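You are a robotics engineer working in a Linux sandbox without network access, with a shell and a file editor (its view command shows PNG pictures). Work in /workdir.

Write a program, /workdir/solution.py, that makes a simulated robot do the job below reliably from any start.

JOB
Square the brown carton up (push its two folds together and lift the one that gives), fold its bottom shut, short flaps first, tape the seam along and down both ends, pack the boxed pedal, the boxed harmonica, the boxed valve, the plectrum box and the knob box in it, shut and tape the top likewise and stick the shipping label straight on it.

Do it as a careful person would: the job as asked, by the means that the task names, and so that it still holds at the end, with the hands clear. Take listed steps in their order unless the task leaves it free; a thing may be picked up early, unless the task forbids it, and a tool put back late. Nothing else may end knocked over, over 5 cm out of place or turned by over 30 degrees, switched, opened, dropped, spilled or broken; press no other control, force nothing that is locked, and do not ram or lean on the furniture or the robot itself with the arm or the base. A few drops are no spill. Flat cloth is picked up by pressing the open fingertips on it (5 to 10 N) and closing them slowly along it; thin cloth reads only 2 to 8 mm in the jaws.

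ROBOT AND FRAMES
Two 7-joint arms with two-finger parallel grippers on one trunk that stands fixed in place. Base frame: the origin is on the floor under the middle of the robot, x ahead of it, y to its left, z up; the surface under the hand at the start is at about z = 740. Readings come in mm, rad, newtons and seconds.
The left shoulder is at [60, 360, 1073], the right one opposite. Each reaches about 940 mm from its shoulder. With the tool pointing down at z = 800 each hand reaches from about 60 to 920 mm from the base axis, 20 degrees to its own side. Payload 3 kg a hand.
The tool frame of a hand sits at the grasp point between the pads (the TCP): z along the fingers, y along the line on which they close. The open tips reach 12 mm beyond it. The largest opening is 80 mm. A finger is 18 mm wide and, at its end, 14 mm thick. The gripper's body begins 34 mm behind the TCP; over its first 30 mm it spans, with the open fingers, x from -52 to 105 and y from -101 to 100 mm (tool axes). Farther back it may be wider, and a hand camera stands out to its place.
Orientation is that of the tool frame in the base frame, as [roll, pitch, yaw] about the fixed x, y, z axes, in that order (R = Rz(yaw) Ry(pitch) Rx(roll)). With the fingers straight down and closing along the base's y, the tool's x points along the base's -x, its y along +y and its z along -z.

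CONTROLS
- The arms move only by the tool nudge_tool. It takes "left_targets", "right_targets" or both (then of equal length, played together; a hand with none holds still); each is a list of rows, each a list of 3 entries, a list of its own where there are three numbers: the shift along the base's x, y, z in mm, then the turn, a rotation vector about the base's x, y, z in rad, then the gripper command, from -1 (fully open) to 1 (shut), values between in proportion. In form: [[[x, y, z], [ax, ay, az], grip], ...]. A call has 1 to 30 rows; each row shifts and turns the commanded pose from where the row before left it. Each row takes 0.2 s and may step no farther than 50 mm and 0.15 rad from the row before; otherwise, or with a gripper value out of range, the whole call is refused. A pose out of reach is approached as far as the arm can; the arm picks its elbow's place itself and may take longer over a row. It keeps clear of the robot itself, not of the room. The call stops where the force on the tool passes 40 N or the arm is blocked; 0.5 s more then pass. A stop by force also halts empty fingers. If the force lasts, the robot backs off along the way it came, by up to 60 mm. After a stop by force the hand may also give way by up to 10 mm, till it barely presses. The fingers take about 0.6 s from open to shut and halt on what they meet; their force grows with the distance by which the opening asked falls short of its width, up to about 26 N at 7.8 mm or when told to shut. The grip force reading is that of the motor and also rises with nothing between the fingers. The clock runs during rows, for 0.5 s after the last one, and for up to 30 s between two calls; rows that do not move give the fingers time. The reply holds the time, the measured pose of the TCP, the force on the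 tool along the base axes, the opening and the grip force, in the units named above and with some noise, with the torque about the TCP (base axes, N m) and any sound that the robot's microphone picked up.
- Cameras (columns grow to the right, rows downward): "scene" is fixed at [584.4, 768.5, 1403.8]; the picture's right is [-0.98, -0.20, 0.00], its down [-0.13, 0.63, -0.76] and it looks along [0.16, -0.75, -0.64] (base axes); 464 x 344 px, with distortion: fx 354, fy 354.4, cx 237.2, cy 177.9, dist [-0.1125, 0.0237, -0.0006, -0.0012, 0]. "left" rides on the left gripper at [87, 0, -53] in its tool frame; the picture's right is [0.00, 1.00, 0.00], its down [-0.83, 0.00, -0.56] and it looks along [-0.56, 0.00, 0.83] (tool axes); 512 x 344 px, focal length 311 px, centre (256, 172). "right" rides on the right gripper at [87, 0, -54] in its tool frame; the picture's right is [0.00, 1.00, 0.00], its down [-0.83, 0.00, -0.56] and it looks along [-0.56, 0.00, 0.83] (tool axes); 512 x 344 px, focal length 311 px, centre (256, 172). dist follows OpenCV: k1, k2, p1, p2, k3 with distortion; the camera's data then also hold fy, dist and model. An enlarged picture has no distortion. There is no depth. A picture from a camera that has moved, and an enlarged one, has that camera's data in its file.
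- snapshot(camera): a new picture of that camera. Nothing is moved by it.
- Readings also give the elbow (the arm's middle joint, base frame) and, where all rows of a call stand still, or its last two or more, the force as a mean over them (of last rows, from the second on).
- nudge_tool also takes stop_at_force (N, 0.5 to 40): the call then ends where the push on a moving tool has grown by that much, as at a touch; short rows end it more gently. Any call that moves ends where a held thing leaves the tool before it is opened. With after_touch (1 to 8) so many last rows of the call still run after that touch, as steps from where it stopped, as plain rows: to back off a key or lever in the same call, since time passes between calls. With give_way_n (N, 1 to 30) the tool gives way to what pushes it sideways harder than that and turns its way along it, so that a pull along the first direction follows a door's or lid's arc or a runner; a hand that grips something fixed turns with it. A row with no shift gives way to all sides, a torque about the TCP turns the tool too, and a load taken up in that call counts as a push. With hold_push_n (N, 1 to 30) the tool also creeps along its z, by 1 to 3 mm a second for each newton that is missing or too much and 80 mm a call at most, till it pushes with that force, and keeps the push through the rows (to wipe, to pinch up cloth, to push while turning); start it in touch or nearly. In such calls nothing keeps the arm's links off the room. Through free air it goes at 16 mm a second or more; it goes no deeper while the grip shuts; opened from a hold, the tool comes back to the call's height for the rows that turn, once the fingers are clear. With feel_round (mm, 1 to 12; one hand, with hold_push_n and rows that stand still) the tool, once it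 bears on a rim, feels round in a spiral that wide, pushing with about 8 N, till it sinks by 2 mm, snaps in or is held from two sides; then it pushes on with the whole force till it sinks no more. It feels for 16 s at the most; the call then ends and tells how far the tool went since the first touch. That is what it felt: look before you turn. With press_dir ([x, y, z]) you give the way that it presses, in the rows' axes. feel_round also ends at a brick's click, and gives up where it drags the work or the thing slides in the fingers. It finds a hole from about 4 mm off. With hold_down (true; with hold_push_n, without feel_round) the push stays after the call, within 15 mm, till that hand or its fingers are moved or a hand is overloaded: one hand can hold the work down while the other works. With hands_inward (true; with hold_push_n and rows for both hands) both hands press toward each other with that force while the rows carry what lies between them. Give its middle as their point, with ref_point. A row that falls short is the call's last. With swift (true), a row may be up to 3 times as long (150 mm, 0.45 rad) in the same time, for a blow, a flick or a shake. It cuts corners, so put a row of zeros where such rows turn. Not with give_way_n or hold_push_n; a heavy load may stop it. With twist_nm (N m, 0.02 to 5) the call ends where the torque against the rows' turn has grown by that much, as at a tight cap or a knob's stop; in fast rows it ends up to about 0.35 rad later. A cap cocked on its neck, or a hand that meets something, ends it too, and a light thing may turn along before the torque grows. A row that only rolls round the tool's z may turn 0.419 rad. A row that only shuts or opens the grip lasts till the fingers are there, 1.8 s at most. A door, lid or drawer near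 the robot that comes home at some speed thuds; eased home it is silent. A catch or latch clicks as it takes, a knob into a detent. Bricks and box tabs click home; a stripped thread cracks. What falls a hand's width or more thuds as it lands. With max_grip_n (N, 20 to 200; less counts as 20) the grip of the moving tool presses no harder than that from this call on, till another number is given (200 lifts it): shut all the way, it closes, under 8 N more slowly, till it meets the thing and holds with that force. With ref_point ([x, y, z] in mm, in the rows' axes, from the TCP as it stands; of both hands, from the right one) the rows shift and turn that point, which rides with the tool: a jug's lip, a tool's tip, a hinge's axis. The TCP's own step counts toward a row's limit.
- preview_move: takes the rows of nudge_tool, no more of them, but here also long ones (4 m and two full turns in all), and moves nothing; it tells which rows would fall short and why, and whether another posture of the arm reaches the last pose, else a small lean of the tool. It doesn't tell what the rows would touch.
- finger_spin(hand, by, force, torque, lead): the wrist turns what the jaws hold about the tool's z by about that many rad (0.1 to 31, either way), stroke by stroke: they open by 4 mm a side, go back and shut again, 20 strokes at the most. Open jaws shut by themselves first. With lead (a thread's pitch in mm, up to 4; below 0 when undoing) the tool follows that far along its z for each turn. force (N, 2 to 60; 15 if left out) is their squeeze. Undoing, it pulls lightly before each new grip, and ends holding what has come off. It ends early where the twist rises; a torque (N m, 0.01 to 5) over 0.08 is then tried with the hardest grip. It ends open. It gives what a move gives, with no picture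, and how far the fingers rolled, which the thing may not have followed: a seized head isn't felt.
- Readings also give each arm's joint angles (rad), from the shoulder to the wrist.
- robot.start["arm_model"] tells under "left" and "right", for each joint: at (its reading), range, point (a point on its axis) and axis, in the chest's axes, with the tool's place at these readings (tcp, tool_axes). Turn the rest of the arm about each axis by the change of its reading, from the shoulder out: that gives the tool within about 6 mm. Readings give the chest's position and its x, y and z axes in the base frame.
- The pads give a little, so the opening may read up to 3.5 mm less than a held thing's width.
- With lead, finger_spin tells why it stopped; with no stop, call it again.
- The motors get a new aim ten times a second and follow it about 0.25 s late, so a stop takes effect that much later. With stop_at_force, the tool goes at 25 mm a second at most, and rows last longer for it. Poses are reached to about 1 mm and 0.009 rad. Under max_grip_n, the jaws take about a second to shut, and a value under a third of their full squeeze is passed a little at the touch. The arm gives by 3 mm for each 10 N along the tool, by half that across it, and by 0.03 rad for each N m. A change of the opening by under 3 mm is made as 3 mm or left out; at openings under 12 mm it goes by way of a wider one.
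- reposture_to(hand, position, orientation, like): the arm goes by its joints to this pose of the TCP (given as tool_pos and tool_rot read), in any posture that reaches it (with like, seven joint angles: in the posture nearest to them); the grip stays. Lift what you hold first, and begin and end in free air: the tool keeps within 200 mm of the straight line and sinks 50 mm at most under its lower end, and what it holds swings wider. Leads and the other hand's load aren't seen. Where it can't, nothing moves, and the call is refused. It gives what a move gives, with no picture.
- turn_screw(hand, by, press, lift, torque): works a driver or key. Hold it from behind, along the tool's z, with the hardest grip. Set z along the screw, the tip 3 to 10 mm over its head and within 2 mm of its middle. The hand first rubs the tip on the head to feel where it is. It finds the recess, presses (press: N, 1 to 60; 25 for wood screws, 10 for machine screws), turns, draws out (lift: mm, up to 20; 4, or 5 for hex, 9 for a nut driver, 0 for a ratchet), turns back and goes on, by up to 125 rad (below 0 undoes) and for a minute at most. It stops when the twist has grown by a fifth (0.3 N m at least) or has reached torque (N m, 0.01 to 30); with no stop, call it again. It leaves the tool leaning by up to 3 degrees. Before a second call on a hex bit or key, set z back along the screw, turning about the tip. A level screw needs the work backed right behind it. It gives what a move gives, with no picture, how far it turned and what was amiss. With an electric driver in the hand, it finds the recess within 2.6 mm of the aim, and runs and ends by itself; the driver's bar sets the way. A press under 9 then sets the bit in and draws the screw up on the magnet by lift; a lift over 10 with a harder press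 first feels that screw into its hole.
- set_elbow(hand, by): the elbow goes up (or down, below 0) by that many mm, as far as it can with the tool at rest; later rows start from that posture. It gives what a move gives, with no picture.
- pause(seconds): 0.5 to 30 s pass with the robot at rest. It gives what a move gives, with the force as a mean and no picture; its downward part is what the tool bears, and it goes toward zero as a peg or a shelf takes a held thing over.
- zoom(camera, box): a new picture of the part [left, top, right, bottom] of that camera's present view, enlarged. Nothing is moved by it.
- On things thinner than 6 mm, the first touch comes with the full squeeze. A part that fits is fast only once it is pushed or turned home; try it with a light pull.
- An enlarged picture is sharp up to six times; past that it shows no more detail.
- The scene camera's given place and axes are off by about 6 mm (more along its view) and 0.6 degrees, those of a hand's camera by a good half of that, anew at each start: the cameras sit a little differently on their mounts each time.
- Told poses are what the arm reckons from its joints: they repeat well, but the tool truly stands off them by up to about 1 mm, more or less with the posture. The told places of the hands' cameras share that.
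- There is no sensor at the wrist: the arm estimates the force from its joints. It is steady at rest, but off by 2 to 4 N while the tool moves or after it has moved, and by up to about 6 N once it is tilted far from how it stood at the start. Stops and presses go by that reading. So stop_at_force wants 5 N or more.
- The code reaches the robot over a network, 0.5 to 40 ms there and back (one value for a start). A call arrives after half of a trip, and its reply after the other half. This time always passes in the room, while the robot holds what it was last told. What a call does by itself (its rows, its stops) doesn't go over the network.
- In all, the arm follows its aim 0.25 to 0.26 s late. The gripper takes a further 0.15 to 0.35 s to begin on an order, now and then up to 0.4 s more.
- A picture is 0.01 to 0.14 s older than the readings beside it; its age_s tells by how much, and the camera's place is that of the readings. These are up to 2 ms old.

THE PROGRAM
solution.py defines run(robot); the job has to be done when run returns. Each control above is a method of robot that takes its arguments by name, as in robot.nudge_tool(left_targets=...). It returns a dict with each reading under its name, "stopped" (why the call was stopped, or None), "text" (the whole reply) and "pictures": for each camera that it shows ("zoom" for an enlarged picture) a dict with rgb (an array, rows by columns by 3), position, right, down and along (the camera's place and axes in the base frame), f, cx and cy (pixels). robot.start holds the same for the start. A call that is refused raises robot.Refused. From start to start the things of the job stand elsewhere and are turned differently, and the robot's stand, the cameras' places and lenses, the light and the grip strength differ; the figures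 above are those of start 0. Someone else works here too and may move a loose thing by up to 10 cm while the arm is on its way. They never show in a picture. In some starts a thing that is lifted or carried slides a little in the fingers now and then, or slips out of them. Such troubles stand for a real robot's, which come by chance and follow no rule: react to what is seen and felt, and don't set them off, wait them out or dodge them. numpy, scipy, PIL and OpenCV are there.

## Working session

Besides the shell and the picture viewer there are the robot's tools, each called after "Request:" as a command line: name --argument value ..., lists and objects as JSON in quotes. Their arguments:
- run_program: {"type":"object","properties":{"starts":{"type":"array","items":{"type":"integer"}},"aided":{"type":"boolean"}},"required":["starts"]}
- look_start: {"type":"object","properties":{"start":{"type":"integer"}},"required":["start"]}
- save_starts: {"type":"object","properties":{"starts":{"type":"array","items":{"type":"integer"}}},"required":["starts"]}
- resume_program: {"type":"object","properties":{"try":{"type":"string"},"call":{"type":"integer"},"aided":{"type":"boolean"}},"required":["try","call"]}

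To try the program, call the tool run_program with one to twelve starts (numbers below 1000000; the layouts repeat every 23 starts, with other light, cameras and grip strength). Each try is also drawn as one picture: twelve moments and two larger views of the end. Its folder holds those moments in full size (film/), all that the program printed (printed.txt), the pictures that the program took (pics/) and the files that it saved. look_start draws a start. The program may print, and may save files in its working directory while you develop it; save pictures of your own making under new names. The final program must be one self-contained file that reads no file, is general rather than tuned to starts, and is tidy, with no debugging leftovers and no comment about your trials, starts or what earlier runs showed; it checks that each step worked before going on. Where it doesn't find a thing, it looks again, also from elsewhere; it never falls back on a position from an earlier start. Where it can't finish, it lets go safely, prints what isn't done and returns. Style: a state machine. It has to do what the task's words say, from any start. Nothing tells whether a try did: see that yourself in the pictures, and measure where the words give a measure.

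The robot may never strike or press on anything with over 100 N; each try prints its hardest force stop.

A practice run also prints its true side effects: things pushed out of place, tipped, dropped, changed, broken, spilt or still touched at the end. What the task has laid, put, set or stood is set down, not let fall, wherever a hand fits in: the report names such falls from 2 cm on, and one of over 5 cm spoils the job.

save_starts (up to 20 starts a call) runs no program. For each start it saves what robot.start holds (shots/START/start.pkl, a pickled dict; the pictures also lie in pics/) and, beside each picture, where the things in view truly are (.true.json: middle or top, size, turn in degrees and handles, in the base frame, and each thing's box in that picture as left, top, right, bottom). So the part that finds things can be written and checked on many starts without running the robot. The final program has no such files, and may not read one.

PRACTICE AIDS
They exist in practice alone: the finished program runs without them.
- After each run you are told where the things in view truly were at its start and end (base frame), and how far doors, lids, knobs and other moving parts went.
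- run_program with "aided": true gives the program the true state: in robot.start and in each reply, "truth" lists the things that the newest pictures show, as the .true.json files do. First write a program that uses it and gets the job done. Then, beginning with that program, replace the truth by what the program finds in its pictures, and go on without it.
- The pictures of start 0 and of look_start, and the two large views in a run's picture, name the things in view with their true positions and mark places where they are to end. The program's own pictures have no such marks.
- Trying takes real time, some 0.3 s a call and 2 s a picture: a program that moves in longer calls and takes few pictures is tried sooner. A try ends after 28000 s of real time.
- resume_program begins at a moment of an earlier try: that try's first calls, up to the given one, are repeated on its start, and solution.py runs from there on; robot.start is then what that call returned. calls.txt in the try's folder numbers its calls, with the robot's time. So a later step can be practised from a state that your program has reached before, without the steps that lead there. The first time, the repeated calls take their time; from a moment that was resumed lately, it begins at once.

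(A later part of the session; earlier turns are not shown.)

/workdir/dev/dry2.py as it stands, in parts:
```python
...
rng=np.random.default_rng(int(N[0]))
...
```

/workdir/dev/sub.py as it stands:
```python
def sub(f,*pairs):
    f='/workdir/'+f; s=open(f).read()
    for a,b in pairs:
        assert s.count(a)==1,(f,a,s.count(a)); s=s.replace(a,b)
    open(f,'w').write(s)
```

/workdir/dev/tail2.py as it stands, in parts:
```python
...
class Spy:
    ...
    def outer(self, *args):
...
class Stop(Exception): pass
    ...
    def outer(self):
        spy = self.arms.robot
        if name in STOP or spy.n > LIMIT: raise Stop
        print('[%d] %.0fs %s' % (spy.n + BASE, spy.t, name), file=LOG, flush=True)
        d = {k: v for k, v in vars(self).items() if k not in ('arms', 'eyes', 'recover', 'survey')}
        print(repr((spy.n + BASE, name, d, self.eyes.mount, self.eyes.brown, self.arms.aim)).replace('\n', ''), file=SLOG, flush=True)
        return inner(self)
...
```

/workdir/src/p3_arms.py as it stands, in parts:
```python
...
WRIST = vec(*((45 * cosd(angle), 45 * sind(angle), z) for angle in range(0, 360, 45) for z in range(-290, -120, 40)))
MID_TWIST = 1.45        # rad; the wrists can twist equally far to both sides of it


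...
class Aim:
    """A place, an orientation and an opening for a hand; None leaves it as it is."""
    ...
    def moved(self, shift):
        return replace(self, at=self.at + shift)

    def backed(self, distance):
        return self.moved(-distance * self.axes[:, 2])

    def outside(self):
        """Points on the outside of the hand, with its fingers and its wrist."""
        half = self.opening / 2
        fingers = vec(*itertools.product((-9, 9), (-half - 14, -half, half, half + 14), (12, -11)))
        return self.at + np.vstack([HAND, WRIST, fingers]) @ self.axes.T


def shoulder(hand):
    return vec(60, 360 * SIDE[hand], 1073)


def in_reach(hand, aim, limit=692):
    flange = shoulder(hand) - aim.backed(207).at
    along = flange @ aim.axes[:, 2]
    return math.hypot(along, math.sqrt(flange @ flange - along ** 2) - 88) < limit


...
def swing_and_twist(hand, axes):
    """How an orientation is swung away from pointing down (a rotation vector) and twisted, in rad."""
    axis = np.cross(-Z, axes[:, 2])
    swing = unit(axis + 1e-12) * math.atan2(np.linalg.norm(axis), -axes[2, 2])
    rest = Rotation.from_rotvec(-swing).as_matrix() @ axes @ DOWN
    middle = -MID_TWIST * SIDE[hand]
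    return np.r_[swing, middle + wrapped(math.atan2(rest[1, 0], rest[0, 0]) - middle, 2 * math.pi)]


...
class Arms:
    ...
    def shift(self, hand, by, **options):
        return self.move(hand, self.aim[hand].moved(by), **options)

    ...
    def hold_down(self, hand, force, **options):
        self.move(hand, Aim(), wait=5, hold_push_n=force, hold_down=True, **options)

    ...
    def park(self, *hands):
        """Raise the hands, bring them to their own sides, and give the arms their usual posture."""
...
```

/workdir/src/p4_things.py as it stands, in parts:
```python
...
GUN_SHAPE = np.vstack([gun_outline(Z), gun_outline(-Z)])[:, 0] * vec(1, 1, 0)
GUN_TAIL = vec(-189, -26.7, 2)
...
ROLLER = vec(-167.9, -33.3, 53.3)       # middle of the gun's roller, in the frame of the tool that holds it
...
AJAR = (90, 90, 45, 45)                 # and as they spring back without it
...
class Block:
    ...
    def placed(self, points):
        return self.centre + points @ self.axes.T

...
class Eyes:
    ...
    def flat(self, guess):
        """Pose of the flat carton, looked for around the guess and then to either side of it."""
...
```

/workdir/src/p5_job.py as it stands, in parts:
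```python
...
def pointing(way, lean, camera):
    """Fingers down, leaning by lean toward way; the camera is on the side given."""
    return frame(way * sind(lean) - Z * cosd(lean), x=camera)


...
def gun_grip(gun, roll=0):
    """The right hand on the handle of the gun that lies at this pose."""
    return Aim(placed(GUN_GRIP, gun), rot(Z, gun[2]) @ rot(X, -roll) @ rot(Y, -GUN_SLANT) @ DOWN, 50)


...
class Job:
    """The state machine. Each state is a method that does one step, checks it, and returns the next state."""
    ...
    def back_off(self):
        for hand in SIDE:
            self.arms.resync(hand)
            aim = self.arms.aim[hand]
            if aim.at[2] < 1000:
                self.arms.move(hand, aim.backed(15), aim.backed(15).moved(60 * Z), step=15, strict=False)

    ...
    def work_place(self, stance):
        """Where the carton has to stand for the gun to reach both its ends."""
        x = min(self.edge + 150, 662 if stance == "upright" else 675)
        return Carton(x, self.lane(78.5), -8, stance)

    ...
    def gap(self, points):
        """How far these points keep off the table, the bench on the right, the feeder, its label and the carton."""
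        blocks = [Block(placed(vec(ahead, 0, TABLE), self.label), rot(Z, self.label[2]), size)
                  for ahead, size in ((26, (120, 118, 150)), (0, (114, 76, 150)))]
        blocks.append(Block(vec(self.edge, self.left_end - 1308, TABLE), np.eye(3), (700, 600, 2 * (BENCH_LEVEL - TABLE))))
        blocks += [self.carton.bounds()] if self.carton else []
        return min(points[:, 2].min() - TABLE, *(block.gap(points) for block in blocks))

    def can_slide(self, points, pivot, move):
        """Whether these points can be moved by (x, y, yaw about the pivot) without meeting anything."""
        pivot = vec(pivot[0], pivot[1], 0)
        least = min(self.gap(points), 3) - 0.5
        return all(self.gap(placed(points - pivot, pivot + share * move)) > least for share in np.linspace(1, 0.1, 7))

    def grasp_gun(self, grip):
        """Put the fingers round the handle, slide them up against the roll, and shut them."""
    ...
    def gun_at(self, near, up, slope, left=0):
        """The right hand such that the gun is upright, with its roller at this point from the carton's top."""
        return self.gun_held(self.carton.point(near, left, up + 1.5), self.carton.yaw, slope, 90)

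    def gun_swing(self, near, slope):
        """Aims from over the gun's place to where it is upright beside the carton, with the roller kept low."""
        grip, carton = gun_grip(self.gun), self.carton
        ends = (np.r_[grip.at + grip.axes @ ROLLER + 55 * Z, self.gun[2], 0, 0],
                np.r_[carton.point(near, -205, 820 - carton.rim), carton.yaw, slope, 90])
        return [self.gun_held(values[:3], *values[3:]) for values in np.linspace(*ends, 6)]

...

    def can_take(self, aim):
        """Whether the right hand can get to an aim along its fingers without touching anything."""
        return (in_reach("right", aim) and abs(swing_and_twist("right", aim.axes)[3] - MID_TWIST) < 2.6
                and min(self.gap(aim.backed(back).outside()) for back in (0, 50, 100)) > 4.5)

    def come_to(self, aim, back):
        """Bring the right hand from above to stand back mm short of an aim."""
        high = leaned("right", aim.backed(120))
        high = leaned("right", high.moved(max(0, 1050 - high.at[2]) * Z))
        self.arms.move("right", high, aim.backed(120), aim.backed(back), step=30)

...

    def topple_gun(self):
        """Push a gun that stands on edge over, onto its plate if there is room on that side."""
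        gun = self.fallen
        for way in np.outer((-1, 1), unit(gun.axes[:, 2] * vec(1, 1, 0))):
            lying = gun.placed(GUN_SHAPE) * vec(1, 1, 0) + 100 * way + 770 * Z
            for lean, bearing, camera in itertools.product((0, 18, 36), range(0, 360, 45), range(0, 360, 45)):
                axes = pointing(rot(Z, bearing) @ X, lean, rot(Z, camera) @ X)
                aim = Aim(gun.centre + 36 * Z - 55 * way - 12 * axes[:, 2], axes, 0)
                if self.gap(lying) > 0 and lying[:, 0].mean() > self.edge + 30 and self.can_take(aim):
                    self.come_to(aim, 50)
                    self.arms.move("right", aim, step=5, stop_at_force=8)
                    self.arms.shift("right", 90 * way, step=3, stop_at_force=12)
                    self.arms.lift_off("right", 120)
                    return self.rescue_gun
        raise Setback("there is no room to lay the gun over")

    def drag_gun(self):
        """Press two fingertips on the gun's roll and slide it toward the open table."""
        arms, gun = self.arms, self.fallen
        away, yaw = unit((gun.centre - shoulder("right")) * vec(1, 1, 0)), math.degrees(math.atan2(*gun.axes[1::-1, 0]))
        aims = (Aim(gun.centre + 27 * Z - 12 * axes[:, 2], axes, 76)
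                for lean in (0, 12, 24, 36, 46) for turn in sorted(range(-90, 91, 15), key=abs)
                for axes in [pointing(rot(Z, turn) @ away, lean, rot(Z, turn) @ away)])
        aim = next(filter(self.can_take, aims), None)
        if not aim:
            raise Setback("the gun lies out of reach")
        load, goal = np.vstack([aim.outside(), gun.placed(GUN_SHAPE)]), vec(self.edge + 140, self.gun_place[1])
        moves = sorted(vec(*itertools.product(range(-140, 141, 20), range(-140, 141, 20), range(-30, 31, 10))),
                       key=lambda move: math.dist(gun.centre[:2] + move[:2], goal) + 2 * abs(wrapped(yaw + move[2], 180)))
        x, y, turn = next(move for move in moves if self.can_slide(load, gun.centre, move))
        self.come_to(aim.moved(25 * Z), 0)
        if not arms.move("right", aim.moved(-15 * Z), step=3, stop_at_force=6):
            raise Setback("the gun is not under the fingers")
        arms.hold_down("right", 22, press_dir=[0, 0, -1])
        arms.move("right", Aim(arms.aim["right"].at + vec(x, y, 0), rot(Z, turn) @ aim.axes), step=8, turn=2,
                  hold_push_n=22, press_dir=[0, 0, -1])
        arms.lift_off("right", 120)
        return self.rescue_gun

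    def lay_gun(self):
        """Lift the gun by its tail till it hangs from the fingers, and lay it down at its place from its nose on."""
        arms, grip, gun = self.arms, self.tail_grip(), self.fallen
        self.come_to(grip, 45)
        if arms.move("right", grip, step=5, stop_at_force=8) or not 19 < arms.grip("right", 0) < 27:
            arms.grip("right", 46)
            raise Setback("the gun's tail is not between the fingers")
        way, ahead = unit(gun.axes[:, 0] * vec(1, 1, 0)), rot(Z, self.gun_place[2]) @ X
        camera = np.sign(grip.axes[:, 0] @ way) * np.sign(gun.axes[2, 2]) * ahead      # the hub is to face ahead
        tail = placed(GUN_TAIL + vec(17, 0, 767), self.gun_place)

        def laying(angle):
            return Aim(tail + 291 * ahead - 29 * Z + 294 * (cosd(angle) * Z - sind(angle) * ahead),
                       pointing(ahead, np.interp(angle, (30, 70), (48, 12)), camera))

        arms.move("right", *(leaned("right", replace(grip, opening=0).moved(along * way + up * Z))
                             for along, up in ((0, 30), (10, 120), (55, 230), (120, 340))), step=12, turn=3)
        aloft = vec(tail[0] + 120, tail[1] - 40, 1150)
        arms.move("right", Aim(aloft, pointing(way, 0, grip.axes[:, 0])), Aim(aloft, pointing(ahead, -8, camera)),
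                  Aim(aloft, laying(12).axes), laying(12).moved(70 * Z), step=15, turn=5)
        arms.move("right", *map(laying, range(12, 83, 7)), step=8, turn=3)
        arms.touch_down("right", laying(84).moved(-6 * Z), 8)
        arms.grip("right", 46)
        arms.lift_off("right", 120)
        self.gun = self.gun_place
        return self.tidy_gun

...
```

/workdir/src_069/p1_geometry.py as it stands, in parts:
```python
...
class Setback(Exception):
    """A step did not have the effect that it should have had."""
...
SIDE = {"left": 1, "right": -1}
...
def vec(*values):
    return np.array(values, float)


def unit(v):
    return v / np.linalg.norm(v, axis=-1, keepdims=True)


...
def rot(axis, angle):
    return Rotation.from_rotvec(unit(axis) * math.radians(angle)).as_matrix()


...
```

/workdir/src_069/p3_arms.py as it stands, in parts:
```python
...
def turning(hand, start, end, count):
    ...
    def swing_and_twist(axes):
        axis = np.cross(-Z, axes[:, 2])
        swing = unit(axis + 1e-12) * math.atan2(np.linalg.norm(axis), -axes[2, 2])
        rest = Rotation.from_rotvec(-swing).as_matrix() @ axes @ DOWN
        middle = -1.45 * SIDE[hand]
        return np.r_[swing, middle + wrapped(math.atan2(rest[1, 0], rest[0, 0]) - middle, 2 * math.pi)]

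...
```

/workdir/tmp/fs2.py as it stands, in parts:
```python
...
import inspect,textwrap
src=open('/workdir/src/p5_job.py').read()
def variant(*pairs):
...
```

```bash
cd /workdir && python3 - <<'E'
exec(open('dev/sub.py').read())
s=open('src/p5_job.py').read()
a=s.index('    def topple_gun(self'); b=s.index('    def lay_gun(self')
s=s[:a]+'''    def topple_gun(self):
        """Push a gun that stands on edge over, onto its plate if there is room on that side."""
        arms, gun = self.arms, self.fallen
        for margin, way in itertools.product((5, -10), np.outer((-1, 1), unit(gun.axes[:, 2] * vec(1, 1, 0)))):
            lying = gun.placed(GUN_SHAPE) * vec(1, 1, 0) + 100 * way + 770 * Z
            if self.gap(lying) < margin - 5 or lying[:, 0].mean() < self.edge + 30:
                continue
            for lean, bearing, camera in itertools.product((0, 18, 36), range(0, 360, 45), range(0, 360, 45)):
                axes = pointing(rot(Z, bearing) @ way, lean, rot(Z, camera) @ way)
                aim = Aim(gun.centre + 40 * Z - (36 + np.abs(way @ axes) @ (9, 14, 12)) * way - 12 * axes[:, 2], axes, 0)
                if self.can_take(aim, margin) and self.can_take(aim.moved(85 * way)):
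                    self.come_to(aim, 60)
                    arms.move("right", aim, step=5, stop_at_force=8)
                    arms.shift("right", 85 * way, step=3, stop_at_force=12)
                    arms.move("right", arms.aim["right"].backed(120))
                    return self.rescue_gun
        raise Setback("there is no room to lay the gun over")

    def drag_gun(self):
        """Press two fingertips on the gun's roll, and slide it so that its tail comes to lie in the open."""
        def cost(move):
            middle, tail = gun.centre + move * vec(1, 1, 0), gun.centre + placed(gun.axes @ GUN_TAIL, move)
            return (abs(tail[1] - home[1]) + max(0, tail[0] - 800) + 3 * max(0, self.edge + 90 - middle[0])
                    + 0.4 * math.dist(middle[:2], home[:2]) + 0.3 * abs(move[2]))

        arms, gun, home = self.arms, self.fallen, self.gun_place
        away = gun.centre - shoulder("right")
        ways = [rot(Z, turn) @ unit(away * vec(1, 1, 0)) for turn in sorted(range(-90, 91, 15), key=abs)]
        tries = (pointing(way, lean, side * way) for lean in (0, 10, 20, 33, 45) for way in ways
                 for side in ((-1, 1) if lean < 25 else (1,)))
        aim = next(filter(self.can_take, (Aim(gun.centre + 27 * Z - 12 * axes[:, 2], axes, 76) for axes in tries)), None)
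        if not aim:
            raise Setback("the gun lies out of reach")
        load = np.vstack([aim.outside(), gun.placed(GUN_SHAPE)])
        moves = vec(*itertools.product(range(-140, 141, 20), range(-140, 141, 20), range(-30, 31, 10)))
        for move in sorted(moves, key=cost):
            end = Aim(aim.at + move * vec(1, 1, 0), rot(Z, move[2]) @ aim.axes, 76)
            if self.can_take(end) and self.can_slide(load, gun.centre, move):
                break
        self.come_to(aim.moved(25 * Z), 0)
        if not arms.move("right", aim.moved(-15 * Z), step=3, stop_at_force=6):
            raise Setback("the gun is not under the fingers")
        arms.hold_down("right", 22, press_dir=[0, 0, -1])
        arms.move("right", replace(end, at=arms.aim["right"].at + end.at - aim.at), step=8, turn=2,
                  hold_push_n=22, press_dir=[0, 0, -1])
        arms.move("right", arms.aim["right"].backed(120), step=15)
        return self.rescue_gun

'''+s[b:]
open('src/p5_job.py','w').write(s)
sub('src/p5_job.py',('''    def can_take(self, aim):
        """Whether the right hand can get to an aim along its fingers without touching anything."""
        return (in_reach("right", aim) and abs(swing_and_twist("right", aim.axes)[3] - MID_TWIST) < 2.6
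                and min(self.gap(aim.backed(back).outside()) for back in (0, 50, 100)) > 4.5)
''','''    def can_take(self, aim, margin=4.5):
        """Whether the right hand can get to an aim along its fingers, and keep this far off everything."""
        return (in_reach("right", aim) and -1.15 < swing_and_twist("right", aim.axes)[3] < 3.6
                and all(self.gap(aim.backed(back).outside()) > margin for back in (0, 50, 100)))
'''))
sub('src/p3_arms.py',('MID_TWIST = 1.45        # rad; the wrists can twist equally far to both sides of it\n',''),('-MID_TWIST * SIDE[hand]','-1.45 * SIDE[hand]'))
E
(python3 dev/dry2.py 1 12 > tmp/d1.txt 2>&1 & python3 dev/dry2.py 2 12 > tmp/d2.txt 2>&1; wait); cat tmp/d1.txt tmp/d2.txt | cut -c1-220 | grep -v "yaw [-0-9]*: lay"
cat > dev/x1.py <<'E'

# ---- experiment: drops without the carton
def _survey(self):
    _inner_survey(self)
    self.carton = self.work_place("upright"); self.carton = replace(self.carton, flaps=AJAR)
    self.to_do = ["drop 1", "drop 2", "drop 3"][:DROPS] + ["tape the top"]
    self.rng = np.random.default_rng(int(self.flat[0] * 100) % 1000); self.order = list(self.rng.permutation(5)); del self.rng
    return self.tidy_gun
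DROPS = 2
_inner_survey = Job.survey; _survey.__name__ = 'survey'; Job.survey = _survey
Job.see_carton = lambda self, **kw: self.arms.park("right") or self.carton
def _next(self):
    return self.drop if self.to_do[0].startswith("drop") else None
Job.next_step = _next
def drop(self):
    self.to_do.pop(0); k = int(self.order.pop()); arms = self.arms
    self.grasp_gun(gun_grip(self.gun)); self.roller = ROLLER
    path = [self.gun_swing(-130, 55), self.gun_swing(-130, 55) + [self.gun_at(-145, -74, 80, -150)], self.gun_swing(-20, 75), self.gun_swing(-20, 75)[:5], self.gun_swing(-130, 55)[:5]][k]
    arms.move("right", *path, step=25)
    print('DROP kind', k, file=LOG, flush=True)
    arms.move("right", Aim(opening=45), wait=8, strict=False)
    self.back_off(); arms.park()
    return self.tidy_gun
Job.drop = drop
E
python3 dev/b.py limit=330 exp=dev/x1.py
```

```text
== 2 bottom up home [ 707. -313.    3.] carton y -24 roller [ 806. -260.  799.] yaw -80: topple to A drag [ -60. -100.   30.] lay 2s
== 16 upright home [ 747. -382.   -8.] carton y -74 roller [ 749. -418.  799.] yaw 44: topple to A lay 1s
== 10 bottom up home [ 712. -272.    0.] carton y -15 hub [ 858. -324.  766.] yaw 10: drag [-140.   60.    0.] lay 1s
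== 18 upright home [ 762. -276.    1.] carton y -15 plate [ 831. -193.  767.] yaw 103: drag [-40.  20. -30.] lay 2s
== 20 upright home [ 727. -326.    0.] carton y -24 roller [ 847. -287.  799.] yaw -81: topple to A drag [-120. -140.   20.] lay 2s
       drag_gun drag_gun:738 right-label feeder -9
== 21 upright home [ 763. -383.   -6.] carton y -74 hub [ 804. -267.  766.] yaw -79: drag [ -20. -140.    0.] lay 2s
== 10 upright home [ 712. -272.    0.] carton y -15 hub [ 827. -130.  766.] yaw -126: drag [ -80. -140.  -30.] drag [-140.  -20.  -10.] lay 2s
== 0 upright home [ 793. -275.    0.] carton y -15 roller [ 753. -211.  799.] yaw -171: topple to A drag [-120.  -80.   10.] lay 2s
== 5 bottom up home [ 718. -269.    0.] carton y -15 roller [ 794. -247.  799.] yaw -113: topple to A drag [-140.  -20.  -10.] drag [-120.  -80.  -30.] lay 2s
       drag_gun drag_gun:736 right-label feeder 0
== 7 upright home [ 724. -317.    8.] carton y -24 hub [ 851. -214.  766.] yaw -65: drag [   0. -140.   20.] lay 1s
       lay_gun lay_gun:759 r [ 678. -408. 1150.] err 0/0 SW 466 j7 0.00
== 20 bottom up home [ 727. -326.    0.] carton y -24 hub [ 797. -363.  766.] yaw -142: drag [-40. -40.  30.] lay 2s
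== 22 upright home [ 719. -272.    0.] carton y -15 roller [ 794. -154.  799.] yaw 52: topple to B lay 1s
== 10 upright home [ 712. -272.    0.] carton y -15 roller [ 776. -158.  799.] yaw -1: topple to B lay 1s
== 2 bottom up home [ 707. -313.    3.] carton y -24 plate [ 800. -277.  767.] yaw 143: drag [-140.   60.    0.] lay 1s
== 7 bottom up home [ 724. -317.    8.] carton y -24 hub [ 873. -253.  766.] yaw 96: drag [-40.  60. -30.] lay 1s
       lay_gun lay_gun:759 r [ 678. -408. 1150.] err 0/0 SW 452 j7 0.00
```

Request:
run_program --starts '[2,10,13,16,19,9]' --aided true

```text
start 2: the program ran to its end; ended at 415 s after 199 calls; force stops 0; side effects: none; picture: runs/070_start2/film.png
truly, at the start (base frame, mm): brown carton middle [693.0, 17.0, 742.0], turned -94.0 degrees; boxed pedal middle [816.0, 240.0, 764.0], turned -92.0 degrees; brown carton inside top [648.0, 20.0, 818.0], turned -94.0 degrees; boxed harmonica middle [736.0, 242.0, 757.0], turned -92.0 degrees; boxed valve middle [666.0, 244.0, 759.0], turned -92.0 degrees; plectrum box middle [597.0, 288.0, 756.0], turned -92.0 degrees; knob box middle [595.0, 204.0, 758.0], turned -92.0 degrees; shipping label middle [707.0, -494.0, 815.0], turned -104.0 degrees; brown carton back bottom flap middle [593.0, -126.0, 751.0], turned to 0.0 degrees (shut 90.0, open 0.0); red tape gun middle [685.0, -330.0, 769.0], turned 3.0 degrees; brown carton back wall middle [681.0, -132.0, 751.0], turned to 178.0 degrees (shut 90.0, open 0.0); brown carton back top flap middle [770.0, -139.0, 751.0], turned to 0.0 degrees (shut 90.0, open 0.0); goods board middle [706.0, 243.0, 744.0], turned -92.0 degrees; brown carton front bottom flap middle [604.0, 24.0, 742.0], turned to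 0.0 degrees (shut 90.0, open 0.0); brown carton left bottom flap middle [610.0, 58.0, 748.0], turned to 0.0 degrees (shut 90.0, open 0.0); brown carton left wall middle [695.0, 52.0, 748.0], turned to 2.0 degrees (shut 90.0, open 0.0)
truly, at the end (base frame, mm): brown carton middle [700.0, 67.0, 742.0], turned -96.0 degrees; boxed pedal middle [818.0, 252.0, 764.0], turned -96.0 degrees; brown carton inside top [656.0, 71.0, 819.0], turned -96.0 degrees; boxed harmonica middle [738.0, 261.0, 757.0], turned -96.0 degrees; boxed valve middle [669.0, 268.0, 759.0], turned -96.0 degrees; plectrum box middle [603.0, 316.0, 756.0], turned -96.0 degrees; knob box middle [595.0, 234.0, 758.0], turned -96.0 degrees; shipping label middle [707.0, -494.0, 815.0], turned -104.0 degrees; cress seedling middle [500.0, -720.0, 913.0], turned 80.0 degrees; red tape gun middle [673.0, -333.0, 769.0], turned 3.0 degrees; label feeder middle [732.0, -500.0, 777.0], turned -104.0 degrees; goods board middle [708.0, 264.0, 744.0], turned -96.0 degrees
truly, parts that move: brown carton back bottom flap turns from 90 (shut) to 0 (open) degrees: 0 at the start, 0 to 0.3 on the way, 0.3 at the end; brown carton back wall turns from 90 (shut) to 0 (open) degrees: 178 at the start, 178 to 178 on the way, 178 at the end; brown carton back top flap turns from 90 (shut) to 0 (open) degrees: 0 at the start, -0.1 to 0 on the way, -0 at the end; brown carton front bottom flap turns from 90 (shut) to 0 (open) degrees: 0 at the start, 0 to 0.1 on the way, -0 at the end; brown carton left bottom flap turns from 90 (shut) to 0 (open) degrees: 0 at the start, 0 to 0.3 on the way, 0.3 at the end; brown carton left wall turns from 90 (shut) to 0 (open) degrees: 2 at the start, 2 to 2 on the way, 2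 at the end; brown carton front top flap turns from 90 (shut) to 0 (open) degrees: 0 at the start, 0 to 0.1 on the way, -0 at the end; brown carton left top flap turns from 90 (shut) to 0 (open) degrees: 0 at the start, 0 to 0 on the way, 0 at the end
drag_gun: the right hand did not get to its aim
drag_gun: the right hand did not get to its aim
drag_gun: the right hand did not get to its aim
Not done: tape the top

start 10: the program crashed; ended at 436 s after 205 calls; force stops 0; side effects: none; picture: runs/070_start10/film.png
truly, at the start (base frame, mm): brown carton middle [655.0, 58.0, 742.0], turned -83.0 degrees; boxed pedal middle [629.0, 279.0, 764.0], turned 103.0 degrees; brown carton inside top [611.0, 52.0, 818.0], turned -83.0 degrees; boxed harmonica middle [707.0, 296.0, 757.0], turned 103.0 degrees; boxed valve middle [775.0, 312.0, 759.0], turned 103.0 degrees; plectrum box middle [853.0, 286.0, 756.0], turned 103.0 degrees; knob box middle [834.0, 368.0, 758.0], turned 103.0 degrees; shipping label middle [688.0, -456.0, 815.0], turned -96.0 degrees; brown carton back bottom flap middle [586.0, -102.0, 751.0], turned to 0.0 degrees (shut 90.0, open 0.0); brown carton back wall middle [674.0, -91.0, 751.0], turned to 178.0 degrees (shut 90.0, open 0.0); red tape gun middle [681.0, -283.0, 769.0], turned 0.0 degrees; goods board middle [736.0, 303.0, 744.0], turned 103.0 degrees; brown carton front bottom flap middle [567.0, 46.0, 742.0], turned to 0.0 degrees (shut 90.0, open 0.0); brown carton back top flap middle [762.0, -80.0, 751.0], turned to 0.0 degrees (shut 90.0, open 0.0); brown carton left bottom flap middle [567.0, 82.0, 748.0], turned to 0.0 degrees (shut 90.0, open 0.0); brown carton left wall middle [651.0, 92.0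, 748.0], turned to 2.0 degrees (shut 90.0, open 0.0)
truly, at the end (base frame, mm): brown carton middle [666.0, 85.0, 742.0], turned -86.0 degrees; boxed pedal middle [628.0, 282.0, 764.0], turned 102.0 degrees; brown carton inside top [621.0, 82.0, 819.0], turned -86.0 degrees; boxed harmonica middle [706.0, 298.0, 757.0], turned 102.0 degrees; boxed valve middle [775.0, 313.0, 759.0], turned 102.0 degrees; plectrum box middle [852.0, 287.0, 756.0], turned 102.0 degrees; knob box middle [835.0, 369.0, 758.0], turned 102.0 degrees; shipping label middle [688.0, -456.0, 815.0], turned -96.0 degrees; red tape gun middle [676.0, -287.0, 769.0], turned 0.0 degrees; brown carton right bottom flap middle [593.0, -105.0, 744.0], turned to 0.0 degrees (shut 90.0, open 0.0); brown carton right wall middle [678.0, -100.0, 744.0], turned to 2.0 degrees (shut 90.0, open 0.0); brown carton back bottom flap middle [587.0, -71.0, 751.0], turned to 0.4 degrees (shut 90.0, open 0.0); brown carton back wall middle [676.0, -65.0, 751.0], turned to 178.0 degrees (shut 90.0, open 0.0); brown carton right top flap middle [763.0, -94.0, 744.0], turned to 0.2 degrees (shut 90.0, open 0.0); label feeder middle [714.0, -459.0, 777.0], turned -96.0 degrees; brown carton back top flap middle [764.0, -59.0, 751.0], turned to 0.2 degrees (shut 90.0, open 0.0)
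truly, parts that move: brown carton back bottom flap turns from 90 (shut) to 0 (open) degrees: 0 at the start, 0 to 0.4 on the way, 0.4 at the end; brown carton back wall turns from 90 (shut) to 0 (open) degrees: 178 at the start, 178 to 178 on the way, 178 at the end; brown carton front bottom flap turns from 90 (shut) to 0 (open) degrees: 0 at the start, -0.1 to 0 on the way, -0 at the end; brown carton back top flap turns from 90 (shut) to 0 (open) degrees: 0 at the start, 0 to 0.4 on the way, 0.2 at the end; brown carton left bottom flap turns from 90 (shut) to 0 (open) degrees: 0 at the start, 0 to 0 on the way, 0 at the end; brown carton left wall turns from 90 (shut) to 0 (open) degrees: 2 at the start, 2 to 2 on the way, 2 at the end; brown carton left top flap turns from 90 (shut) to 0 (open) degrees: 0 at the start, 0 to 0.1 on the way, 0.1 at the end; brown carton front top flap turns from 90 (shut) to 0 (open) degrees: 0 at the start, 0 to 0 on the way, -0 at the end
drag_gun: the right hand did not get to its aim
drop: stopped in row 4 (right hand): the held thing left the tool; the commanded pose is now the measured one
Traceback (most recent call last):
  File "solution.py", line 2016, in run
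    try: job.run()
         ~~~~~~~^^
  File "solution.py", line 1086, in run
    state = state()
  File "solution.py", line 1998, in outer
    return inner(self)
  File "solution.py", line 1516, in tidy_gun
    return self.next_step()
           ~~~~~~~~~~~~~~^^
  File "solution.py", line 2030, in _next
    return self.drop if self.to_do[0].startswith("drop") else None
                        ~~~~~~~~~~^^^
IndexError: list index out of range

start 13: the program ran to its end; ended at 607 s after 340 calls; force stops 0; side effects: order gun on the floor; picture: runs/070_start13/film.png
truly, at the start (base frame, mm): brown carton middle [734.0, 6.0, 742.0], turned -107.0 degrees; boxed pedal middle [681.0, 239.0, 764.0], turned 97.0 degrees; brown carton inside top [692.0, 19.0, 818.0], turned -107.0 degrees; boxed harmonica middle [760.0, 248.0, 757.0], turned 97.0 degrees; boxed valve middle [830.0, 257.0, 759.0], turned 97.0 degrees; plectrum box middle [904.0, 224.0, 756.0], turned 97.0 degrees; knob box middle [894.0, 307.0, 758.0], turned 97.0 degrees; shipping label middle [704.0, -489.0, 815.0], turned -118.0 degrees; brown carton right wall middle [680.0, -171.0, 744.0], turned to 2.0 degrees (shut 90.0, open 0.0); brown carton right bottom flap middle [599.0, -146.0, 744.0], turned to -0.0 degrees (shut 90.0, open 0.0); brown carton back wall middle [691.0, -137.0, 751.0], turned to 178.0 degrees (shut 90.0, open 0.0); brown carton back bottom flap middle [606.0, -111.0, 751.0], turned to 0.0 degrees (shut 90.0, open 0.0); brown carton right top flap middle [762.0, -195.0, 744.0], turned to -0.0 degrees (shut 90.0, open 0.0); red tape gun middle [778.0, -335.0, 769.0], turned -1.0 degrees; brown carton back top flap middle [776.0, -163.0, 751.0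], turned to 0.0 degrees (shut 90.0, open 0.0); label feeder middle [727.0, -501.0, 777.0], turned -118.0 degrees
truly, at the end (base frame, mm): brown carton middle [707.0, 40.0, 746.0], turned -106.0 degrees; boxed pedal middle [680.0, 243.0, 764.0], turned 96.0 degrees; boxed harmonica middle [759.0, 252.0, 757.0], turned 96.0 degrees; boxed valve middle [829.0, 259.0, 759.0], turned 96.0 degrees; plectrum box middle [903.0, 225.0, 756.0], turned 96.0 degrees; knob box middle [894.0, 308.0, 758.0], turned 96.0 degrees; shipping label middle [704.0, -489.0, 815.0], turned -118.0 degrees; cress seedling middle [550.0, -720.0, 913.0], turned 80.0 degrees; label feeder middle [727.0, -501.0, 777.0], turned -118.0 degrees; moisture meter middle [219.0, -718.0, 873.0], turned 170.0 degrees
truly, parts that move: brown carton right wall turns from 90 (shut) to 0 (open) degrees: 2 at the start, 2 to 2 on the way, 2 at the end; brown carton right bottom flap turns from 90 (shut) to 0 (open) degrees: -0 at the start, -0.3 to -0 on the way, -0.3 at the end; brown carton back wall turns from 90 (shut) to 0 (open) degrees: 178 at the start, 178 to 178 on the way, 178 at the end; brown carton back bottom flap turns from 90 (shut) to 0 (open) degrees: 0 at the start, 0 to 0.7 on the way, 0.7 at the end; brown carton right top flap turns from 90 (shut) to 0 (open) degrees: -0 at the start, -0 to 0.6 on the way, 0.5 at the end; brown carton back top flap turns from 90 (shut) to 0 (open) degrees: 0 at the start, -0.2 to 0.4 on the way, -0.1 at the end; brown carton front bottom flap turns from 90 (shut) to 0 (open) degrees: 0 at the start, 0 to 1.3 on the way, 1.3 at the end; brown carton left bottom flap turns from 90 (shut) to 0 (open) degrees: 0 at the start, -0.9 to 0.4 on the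 way, -0.9 at the end
rescue_gun: the tape gun is not to be seen on the table
rescue_gun: the tape gun is not to be seen on the table
rescue_gun: the tape gun is not to be seen on the table
rescue_gun: the tape gun is not to be seen on the table
rescue_gun: the tape gun is not to be seen on the table
rescue_gun: the tape gun is not to be seen on the table
rescue_gun: the tape gun is not to be seen on the table
rescue_gun: the tape gun is not to be seen on the table
rescue_gun: the tape gun is not to be seen on the table
rescue_gun: the tape gun is not to be seen on the table
rescue_gun: the tape gun is not to be seen on the table
stopped for development

start 16: the program crashed; ended at 305 s after 201 calls; force stops 0; side effects: order gun on the floor; picture: runs/070_start16/film.png
truly, at the start (base frame, mm): brown carton middle [664.0, -42.0, 742.0], turned -95.0 degrees; boxed pedal middle [866.0, 195.0, 764.0], turned -92.0 degrees; brown carton inside top [620.0, -38.0, 818.0], turned -95.0 degrees; boxed harmonica middle [786.0, 199.0, 757.0], turned -92.0 degrees; boxed valve middle [716.0, 202.0, 759.0], turned -92.0 degrees; plectrum box middle [648.0, 247.0, 756.0], turned -92.0 degrees; knob box middle [644.0, 163.0, 758.0], turned -92.0 degrees; shipping label middle [736.0, -565.0, 815.0], turned -82.0 degrees; brown carton back bottom flap middle [563.0, -184.0, 751.0], turned to 0.0 degrees (shut 90.0, open 0.0); brown carton back wall middle [651.0, -191.0, 751.0], turned to 178.0 degrees (shut 90.0, open 0.0); brown carton front bottom flap middle [576.0, -34.0, 742.0], turned to 0.0 degrees (shut 90.0, open 0.0); brown carton left bottom flap middle [583.0, 0.0, 748.0], turned to 0.0 degrees (shut 90.0, open 0.0); brown carton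 left wall middle [667.0, -7.0, 748.0], turned to 2.0 degrees (shut 90.0, open 0.0); brown carton back top flap middle [740.0, -199.0, 751.0], turned to 0.0 degrees (shut 90.0, open 0.0); brown carton front top flap middle [753.0, -50.0, 742.0], turned to 0.0 degrees (shut 90.0, open 0.0); brown carton left top flap middle [752.0, -14.0, 748.0], turned to 0.0 degrees (shut 90.0, open 0.0)
truly, at the end (base frame, mm): brown carton middle [665.0, -41.0, 742.0], turned -95.0 degrees; boxed pedal middle [866.0, 195.0, 764.0], turned -92.0 degrees; brown carton inside top [620.0, -37.0, 818.0], turned -95.0 degrees; boxed harmonica middle [786.0, 199.0, 757.0], turned -92.0 degrees; boxed valve middle [716.0, 202.0, 759.0], turned -92.0 degrees; plectrum box middle [648.0, 247.0, 756.0], turned -92.0 degrees; knob box middle [644.0, 163.0, 758.0], turned -92.0 degrees; shipping label middle [736.0, -565.0, 815.0], turned -82.0 degrees; cress seedling middle [500.0, -770.0, 913.0], turned 80.0 degrees; brown carton right bottom flap middle [563.0, -217.0, 744.0], turned to -0.0 degrees (shut 90.0, open 0.0); brown carton back bottom flap middle [562.0, -182.0, 751.0], turned to 0.5 degrees (shut 90.0, open 0.0); brown carton right wall middle [647.0, -226.0, 744.0], turned to 2.0 degrees (shut 90.0, open 0.0); label feeder middle [762.0, -561.0, 777.0], turned -82.0 degrees; brown carton back wall middle [651.0, -190.0, 751.0], turned to 178.0 degrees (shut 90.0, open 0.0); kitchen scale middle [880.0, 550.0, 889.0], turned -90.0 degrees; brown carton right top flap middle [732.0, -233.0, 744.0], turned to 0.1 degrees (shut 90.0, open 0.0)
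truly, parts that move: brown carton back bottom flap turns from 90 (shut) to 0 (open) degrees: 0 at the start, 0 to 0.5 on the way, 0.5 at the end; brown carton back wall turns from 90 (shut) to 0 (open) degrees: 178 at the start, 178 to 178 on the way, 178 at the end; brown carton front bottom flap turns from 90 (shut) to 0 (open) degrees: 0 at the start, 0 to 0 on the way, 0 at the end; brown carton left bottom flap turns from 90 (shut) to 0 (open) degrees: 0 at the start, 0 to 0.4 on the way, 0.4 at the end; brown carton left wall turns from 90 (shut) to 0 (open) degrees: 2 at the start, 2 to 2 on the way, 2 at the end; brown carton back top flap turns from 90 (shut) to 0 (open) degrees: 0 at the start, 0 to 0.2 on the way, 0.2 at the end; brown carton front top flap turns from 90 (shut) to 0 (open) degrees: 0 at the start, 0 to 0 on the way, -0 at the end; brown carton left top flap turns from 90 (shut) to 0 (open) degrees: 0 at the start, 0 to 0.4 on the way, 0.4 at the end
rescue_gun: the tape gun is not to be seen on the table
rescue_gun: the tape gun is not to be seen on the table
rescue_gun: the tape gun is not to be seen on the table
rescue_gun: the tape gun is not to be seen on the table
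rescue_gun: the tape gun is not to be seen on the table
rescue_gun: the tape gun is not to be seen on the table
rescue_gun: the tape gun is not to be seen on the table
rescue_gun: the tape gun is not to be seen on the table
rescue_gun: the tape gun is not to be seen on the table
rescue_gun: the tape gun is not to be seen on the table
rescue_gun: the tape gun is not to be seen on the table
rescue_gun: the tape gun is not to be seen on the table
drop: the tape gun has been moved
drop: the tape gun has been moved
drop: the tape gun has been moved
Traceback (most recent call last):
  File "solution.py", line 2016, in run
    try: job.run()
         ~~~~~~~^^
  File "solution.py", line 1079, in run
    key = state, self.to_do[0]
                 ~~~~~~~~~~^^^
IndexError: list index out of range

start 19: the program ran to its end; ended at 384 s after 173 calls; force stops 1, the hardest at 40 N; side effects: none; picture: runs/070_start19/film.png
truly, at the start (base frame, mm): brown carton middle [728.0, 106.0, 742.0], turned -93.0 degrees; boxed pedal middle [837.0, 327.0, 764.0], turned -99.0 degrees; brown carton inside top [683.0, 108.0, 818.0], turned -93.0 degrees; boxed harmonica middle [758.0, 340.0, 757.0], turned -99.0 degrees; boxed valve middle [689.0, 351.0, 759.0], turned -99.0 degrees; plectrum box middle [626.0, 404.0, 756.0], turned -99.0 degrees; knob box middle [613.0, 321.0, 758.0], turned -99.0 degrees; shipping label middle [817.0, -418.0, 815.0], turned -68.0 degrees; red tape gun middle [770.0, -240.0, 769.0], turned 0.0 degrees; brown carton back wall middle [719.0, -44.0, 751.0], turned to 178.0 degrees (shut 90.0, open 0.0); brown carton back bottom flap middle [630.0, -39.0, 751.0], turned to 0.0 degrees (shut 90.0, open 0.0); brown carton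 back top flap middle [807.0, -49.0, 751.0], turned to 0.0 degrees (shut 90.0, open 0.0); label feeder middle [841.0, -408.0, 777.0], turned -68.0 degrees; goods board middle [728.0, 345.0, 744.0], turned -99.0 degrees; brown carton front bottom flap middle [639.0, 111.0, 742.0], turned to 0.0 degrees (shut 90.0, open 0.0); brown carton front top flap middle [816.0, 100.0, 742.0], turned to 0.0 degrees (shut 90.0, open 0.0)
truly, at the end (base frame, mm): brown carton middle [715.0, 113.0, 742.0], turned -85.0 degrees; boxed pedal middle [837.0, 327.0, 764.0], turned -99.0 degrees; brown carton inside top [671.0, 109.0, 818.0], turned -85.0 degrees; boxed harmonica middle [758.0, 340.0, 757.0], turned -99.0 degrees; boxed valve middle [689.0, 351.0, 759.0], turned -99.0 degrees; plectrum box middle [626.0, 404.0, 756.0], turned -99.0 degrees; knob box middle [613.0, 321.0, 758.0], turned -99.0 degrees; shipping label middle [817.0, -419.0, 815.0], turned -67.0 degrees; cress seedling middle [550.0, -620.0, 913.0], turned 80.0 degrees; moisture meter middle [219.0, -618.0, 873.0], turned 170.0 degrees; goods board middle [728.0, 345.0, 744.0], turned -99.0 degrees; heated propagator warmth selector middle [750.0, -721.0, 894.0], turned to 0.0 degrees (shut 0.0, open 150.0); kitchen scale tare button middle [844.0, 645.0, 899.0], slid to -0.0 (shut 0.0, open 2.0)
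truly, parts that move: brown carton back wall turns from 90 (shut) to 0 (open) degrees: 178 at the start, 178 to 178 on the way, 178 at the end; brown carton back bottom flap turns from 90 (shut) to 0 (open) degrees: 0 at the start, -0.4 to 0.5 on the way, 0.4 at the end; brown carton back top flap turns from 90 (shut) to 0 (open) degrees: 0 at the start, 0 to 0.3 on the way, 0.1 at the end; brown carton front bottom flap turns from 90 (shut) to 0 (open) degrees: 0 at the start, 0 to 0.2 on the way, 0.1 at the end; brown carton front top flap turns from 90 (shut) to 0 (open) degrees: 0 at the start, 0 to 0.1 on the way, 0 at the end; kitchen scale tare button slides from 0 (shut) to 2 (open) mm: -0 at the start, -0 to -0 on the way, -0 at the end; brown carton left bottom flap turns from 90 (shut) to 0 (open) degrees: 0 at the start, 0 to 0.2 on the way, 0.2 at the end; brown carton left wall turns from 90 (shut) to 0 (open) degrees: 2 at the start, 2 to 2 on the way, 2 at the end
drag_gun: stopped in row 14 (right hand): the force on the tool passed its limit at 40 N (the readings are from after the stop); the commanded pose is now the measured one
drag_gun: the right hand did not get to its aim
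Not done: tape the top

start 9: the program crashed; ended at 120 s after 64 calls; force stops 0; side effects: none; picture: runs/070_start9/film.png
truly, at the start (base frame, mm): brown carton middle [693.0, 145.0, 742.0], turned -82.0 degrees; boxed pedal middle [851.0, 386.0, 764.0], turned -94.0 degrees; brown carton inside top [648.0, 138.0, 818.0], turned -82.0 degrees; boxed harmonica middle [772.0, 391.0, 757.0], turned -94.0 degrees; boxed valve middle [702.0, 396.0, 759.0], turned -94.0 degrees; plectrum box middle [635.0, 442.0, 756.0], turned -94.0 degrees; knob box middle [629.0, 358.0, 758.0], turned -94.0 degrees; shipping label middle [760.0, -341.0, 815.0], turned -90.0 degrees; brown carton back bottom flap middle [627.0, -16.0, 751.0], turned to 0.0 degrees (shut 90.0, open 0.0); brown carton back wall middle [715.0, -3.0, 751.0], turned to 178.0 degrees (shut 90.0, open 0.0); red tape gun middle [705.0, -175.0, 769.0], turned -10.0 degrees; brown carton front bottom flap middle [605.0, 132.0, 742.0], turned to 0.0 degrees (shut 90.0, open 0.0); brown carton left bottom flap middle [603.0, 167.0, 748.0], turned to 0.0 degrees (shut 90.0, open 0.0); brown carton back top flap middle [802.0, 10.0, 751.0], turned to 0.0 degrees (shut 90.0, open 0.0); brown carton left wall middle [687.0, 180.0, 748.0], turned to 2.0 degrees (shut 90.0, open 0.0); label feeder middle [786.0, -341.0, 777.0], turned -90.0 degrees
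truly, at the end (base frame, mm): brown carton middle [693.0, 145.0, 742.0], turned -82.0 degrees; boxed pedal middle [851.0, 386.0, 764.0], turned -94.0 degrees; boxed harmonica middle [772.0, 391.0, 757.0], turned -94.0 degrees; boxed valve middle [702.0, 396.0, 759.0], turned -94.0 degrees; plectrum box middle [635.0, 442.0, 756.0], turned -94.0 degrees; knob box middle [629.0, 358.0, 758.0], turned -94.0 degrees; shipping label middle [760.0, -341.0, 815.0], turned -90.0 degrees; cress seedling middle [500.0, -570.0, 913.0], turned 80.0 degrees; heated propagator warmth selector middle [700.0, -671.0, 894.0], turned to 0.0 degrees (shut 0.0, open 150.0); goods board middle [742.0, 393.0, 744.0], turned -94.0 degrees; label feeder middle [786.0, -341.0, 777.0], turned -90.0 degrees; brown carton left bottom flap middle [603.0, 167.0, 748.0], turned to 0.0 degrees (shut 90.0, open 0.0); kitchen scale tare button middle [794.0, 695.0, 899.0], slid to -0.0 (shut 0.0, open 2.0); heated propagator middle [620.0, -810.0, 1069.0], turned 180.0 degrees; red tape gun middle [689.0, -183.0, 769.0], turned -15.0 degrees; brown carton left wall middle [687.0, 180.0, 748.0], turned to 2.0 degrees (shut 90.0, open 0.0)
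truly, parts that move: brown carton back bottom flap turns from 90 (shut) to 0 (open) degrees: 0 at the start, 0 to 0 on the way, 0 at the end; brown carton back wall turns from 90 (shut) to 0 (open) degrees: 178 at the start, 178 to 178 on the way, 178 at the end; brown carton front bottom flap turns from 90 (shut) to 0 (open) degrees: 0 at the start, 0 to 0 on the way, 0 at the end; brown carton left bottom flap turns from 90 (shut) to 0 (open) degrees: 0 at the start, 0 to 0 on the way, 0 at the end; brown carton back top flap turns from 90 (shut) to 0 (open) degrees: 0 at the start, 0 to 0 on the way, 0 at the end; brown carton left wall turns from 90 (shut) to 0 (open) degrees: 2 at the start, 2 to 2 on the way, 2 at the end; kitchen scale tare button slides from 0 (shut) to 2 (open) mm: -0 at the start, -0 to -0 on the way, -0 at the end; brown carton front top flap turns from 90 (shut) to 0 (open) degrees: 0 at the start, 0 to 0 on the way, 0 at the end
drop: stopped in row 5 (right hand): the held thing left the tool; the commanded pose is now the measured one
drop: the tape gun has been moved
drop: the tape gun has been moved
drop: the tape gun has been moved
Traceback (most recent call last):
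  File "solution.py", line 2016, in run
    try: job.run()
         ~~~~~~~^^
  File "solution.py", line 1079, in run
    key = state, self.to_do[0]
                 ~~~~~~~~~~^^^
IndexError: list index out of range
```

```bash
cd /workdir; for s in 2 10 13 16 19; do echo "== $s"; sed -n '7,200p' runs/070_start$s/log.txt | grep -v "see gun  FAIL\|^\[.*rescue_gun\|rescue_gun: the tape gun is not" | uniq | cut -c1-170 | head -32; done
```

```text
== 2
     see label  706,-494,-14  #32 x1
[33] 59s tidy_gun
     see gun  719,-319,3.3  #36 x1
[49] 87s tidy_gun
     see gun  703,-322,3.1  #52 x2
DROP kind 0
[68] 124s tidy_gun
     see fallen_gun  629,-372,770 x -9.7,-2.5,0.5 z -0.4,-0.5,-10.0 bbox 665,-374,767 true 666,-371,767 yaw -165 tilt 176  #81 x3
[87] 148s drag_gun
SETBACK [93] drag_gun: the right hand did not get to its aim
     see fallen_gun  623,-320,772 x -9.9,1.1,0.6 z -0.6,-0.2,-10.0 bbox 656,-335,768 true 659,-332,767 yaw 174 tilt 176  #98 x3
[104] 183s drag_gun
SETBACK [110] drag_gun: the right hand did not get to its aim
     see fallen_gun  629,-243,771 x -9.6,2.8,0.5 z -0.6,-0.0,-10.0 bbox 660,-263,767 true 662,-261,767 yaw 164 tilt 176  #115 x3
[121] 217s lay_gun
[133] 267s tidy_gun
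     see gun  704,-321,2.8  #136 x1
DROP kind 3
[149] 302s tidy_gun
     see gun  695,-174,-35  #152 x2
     see fallen_gun  692,-177,774 x 8.2,-5.7,-0.3 z 0.2,-0.3,10.0 bbox 657,-166,777 true 658,-164,777 yaw -35 tilt 2  #159 x3
[165] 324s drag_gun
SETBACK [171] drag_gun: the right hand did not get to its aim
     see fallen_gun  714,-310,767 x 9.9,-1.2,-0.1 z 0.1,0.1,10.0 bbox 678,-316,769 true 678,-314,769 yaw -7 tilt 0  #176 x3
[182] 358s lay_gun
[194] 405s tidy_gun
     see gun  708,-322,2.9  #197 x1
== 10
     see label  690,-455,-5.6  #32 x1
[33] 58s tidy_gun
     see gun  718,-273,0.1  #36 x1
DROP kind 3
[48] 89s tidy_gun
     see fallen_gun  598,-287,771 x -10.0,-0.7,0.5 z -0.5,-0.3,-10.0 bbox 634,-296,767 true 633,-295,767 yaw -176 tilt 176  #61 x3
[67] 116s drag_gun
SETBACK [73] drag_gun: the right hand did not get to its aim
     see fallen_gun  622,-233,772 x -9.9,1.0,0.6 z -0.6,-0.2,-10.0 bbox 656,-247,768 true 656,-246,767 yaw 174 tilt 176  #78 x3
[84] 150s lay_gun
[95] 200s tidy_gun
     see gun  722,-271,0.1  #98 x1
[111] 228s tidy_gun
     see gun  714,-275,-0.4  #114 x1
SETBACK [123] drop: stopped in row 4 (right hand): the held thing left the tool; the commanded pose is now the measured one
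DROP kind 1
[139] 286s tidy_gun
     see fallen_gun  684,-226,792 x -9.4,0.6,3.4 z -0.6,-10.0,-0.1 bbox 720,-231,790 true 721,-231,789 yaw 176 tilt 90  #152 x3
[158] 311s topple_gun
     see fallen_gun  676,-145,775 x -9.7,2.3,-0.1 z -0.2,-0.3,10.0 bbox 712,-142,778 true 712,-145,777 yaw 167 tilt 2  #166 x3
[172] 345s lay_gun
[186] 402s tidy_gun
     see gun  723,-270,0.4  #189 x1
[202] 432s tidy_gun
     see gun  714,-276,-0.4 err 2.5,-0.1,-0.4  #205 x1
== 13
     see label  702,-487,-28  #32 x1
[33] 62s tidy_gun
     see gun  812,-325,-1.2  #36 x1
[49] 90s tidy_gun
     see gun  801,-309,-1.9  #52 x1
[65] 120s tidy_gun
     see gun  801,-308,-2.3  #68 x1
[81] 148s tidy_gun
     see gun  800,-306,-2.2  #84 x1
[97] 178s tidy_gun
     see gun  799,-305,-3.0  #100 x1
[113] 206s tidy_gun
     see gun  801,-309,-1.8  #116 x1
[129] 236s tidy_gun
     see gun  802,-305,-3.9  #132 x1
[145] 265s tidy_gun
     see gun  788,-305,-3.0  #148 x1
[161] 294s tidy_gun
     see gun  790,-303,-2.0  #164 x1
DROP kind 4
[177] 328s tidy_gun
     see gun  711,-254,106 err -0.3,-0.7,138 BAD #180 x1
     see fallen_gun  709,-254,772 x 8.4,-5.3,-0.4 z 0.2,-0.4,10.0 bbox 674,-245,775 true 676,-244,775 yaw -32 tilt 4  #184 x3
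[190] 347s lay_gun
[203] 396s tidy_gun
     see gun  796,-299,-1.6  #206 x1
DROP kind 2
[219] 432s tidy_gun
     see fallen_gun  FAIL BAD #232 x3
     see fallen_gun  FAIL BAD #242 x3
     see fallen_gun  FAIL BAD #252 x3
     see fallen_gun  FAIL BAD #262 x3
== 16
     see label  737,-565,7.7  #38 x1
[39] 68s tidy_gun
     see gun  749,-384,-7.5  #42 x1
DROP kind 3
[55] 101s tidy_gun
     see fallen_gun  FAIL BAD #68 x3
     see fallen_gun  FAIL BAD #78 x3
     see fallen_gun  FAIL BAD #88 x3
     see fallen_gun  FAIL BAD #98 x3
     see fallen_gun  FAIL BAD #108 x3
     see fallen_gun  FAIL BAD #118 x3
     see fallen_gun  FAIL BAD #128 x3
     see fallen_gun  FAIL BAD #138 x3
     see fallen_gun  FAIL BAD #148 x3
     see fallen_gun  FAIL BAD #158 x3
     see fallen_gun  FAIL BAD #168 x3
     see fallen_gun  FAIL BAD #179 x3
     see gun_lies_at  0.0  #189 x1
SETBACK [189] drop: the tape gun has been moved
     see gun_lies_at  0.0  #194 x1
SETBACK [194] drop: the tape gun has been moved
     see gun_lies_at  0.0  #199 x1
SETBACK [199] drop: the tape gun has been moved
== 19
     see label  818,-418,22  #32 x1
[33] 59s tidy_gun
     see gun  806,-230,0.2  #36 x1
DROP kind 2
[48] 92s tidy_gun
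     see gun  654,-181,175  #51 x1
     see fallen_gun  654,-177,770 x -10.0,1.0,-0.1 z -0.2,-1.7,9.8 bbox 690,-170,774 true 691,-171,774 yaw 174 tilt 10  #55 x3
[61] 111s lay_gun
[75] 167s tidy_gun
     see gun  815,-229,0.1  #78 x1
[91] 197s tidy_gun
     see gun  805,-230,-0.3  #94 x1
DROP kind 4
[107] 233s tidy_gun
     see gun  777,-148,-66  #110 x2
     see fallen_gun  775,-148,774 x 3.9,-9.2,-0.5 z 0.4,-0.4,10.0 bbox 752,-120,778 true 752,-118,777 yaw -67 tilt 2  #117 x3
[123] 257s drag_gun
SETBACK [127] drag_gun: stopped in row 14 (right hand): the force on the tool passed its limit at 40 N (the readings are from after the stop); the commanded pose is now t
     see fallen_gun  765,-234,767 x 6.4,-7.7,-0.2 z 0.2,-0.1,10.0 bbox 734,-214,769 true 734,-212,769 yaw -51 tilt 0  #132 x3
[138] 288s drag_gun
SETBACK [144] drag_gun: the right hand did not get to its aim
     see fallen_gun  729,-251,767 x 9.3,-3.7,-0.2 z 0.2,0.0,10.0 bbox 693,-248,770 true 692,-246,769 yaw -22 tilt 0  #150 x3
[156] 328s lay_gun
[169] 375s tidy_gun
     see gun  811,-231,-0.2  #172 x1
```

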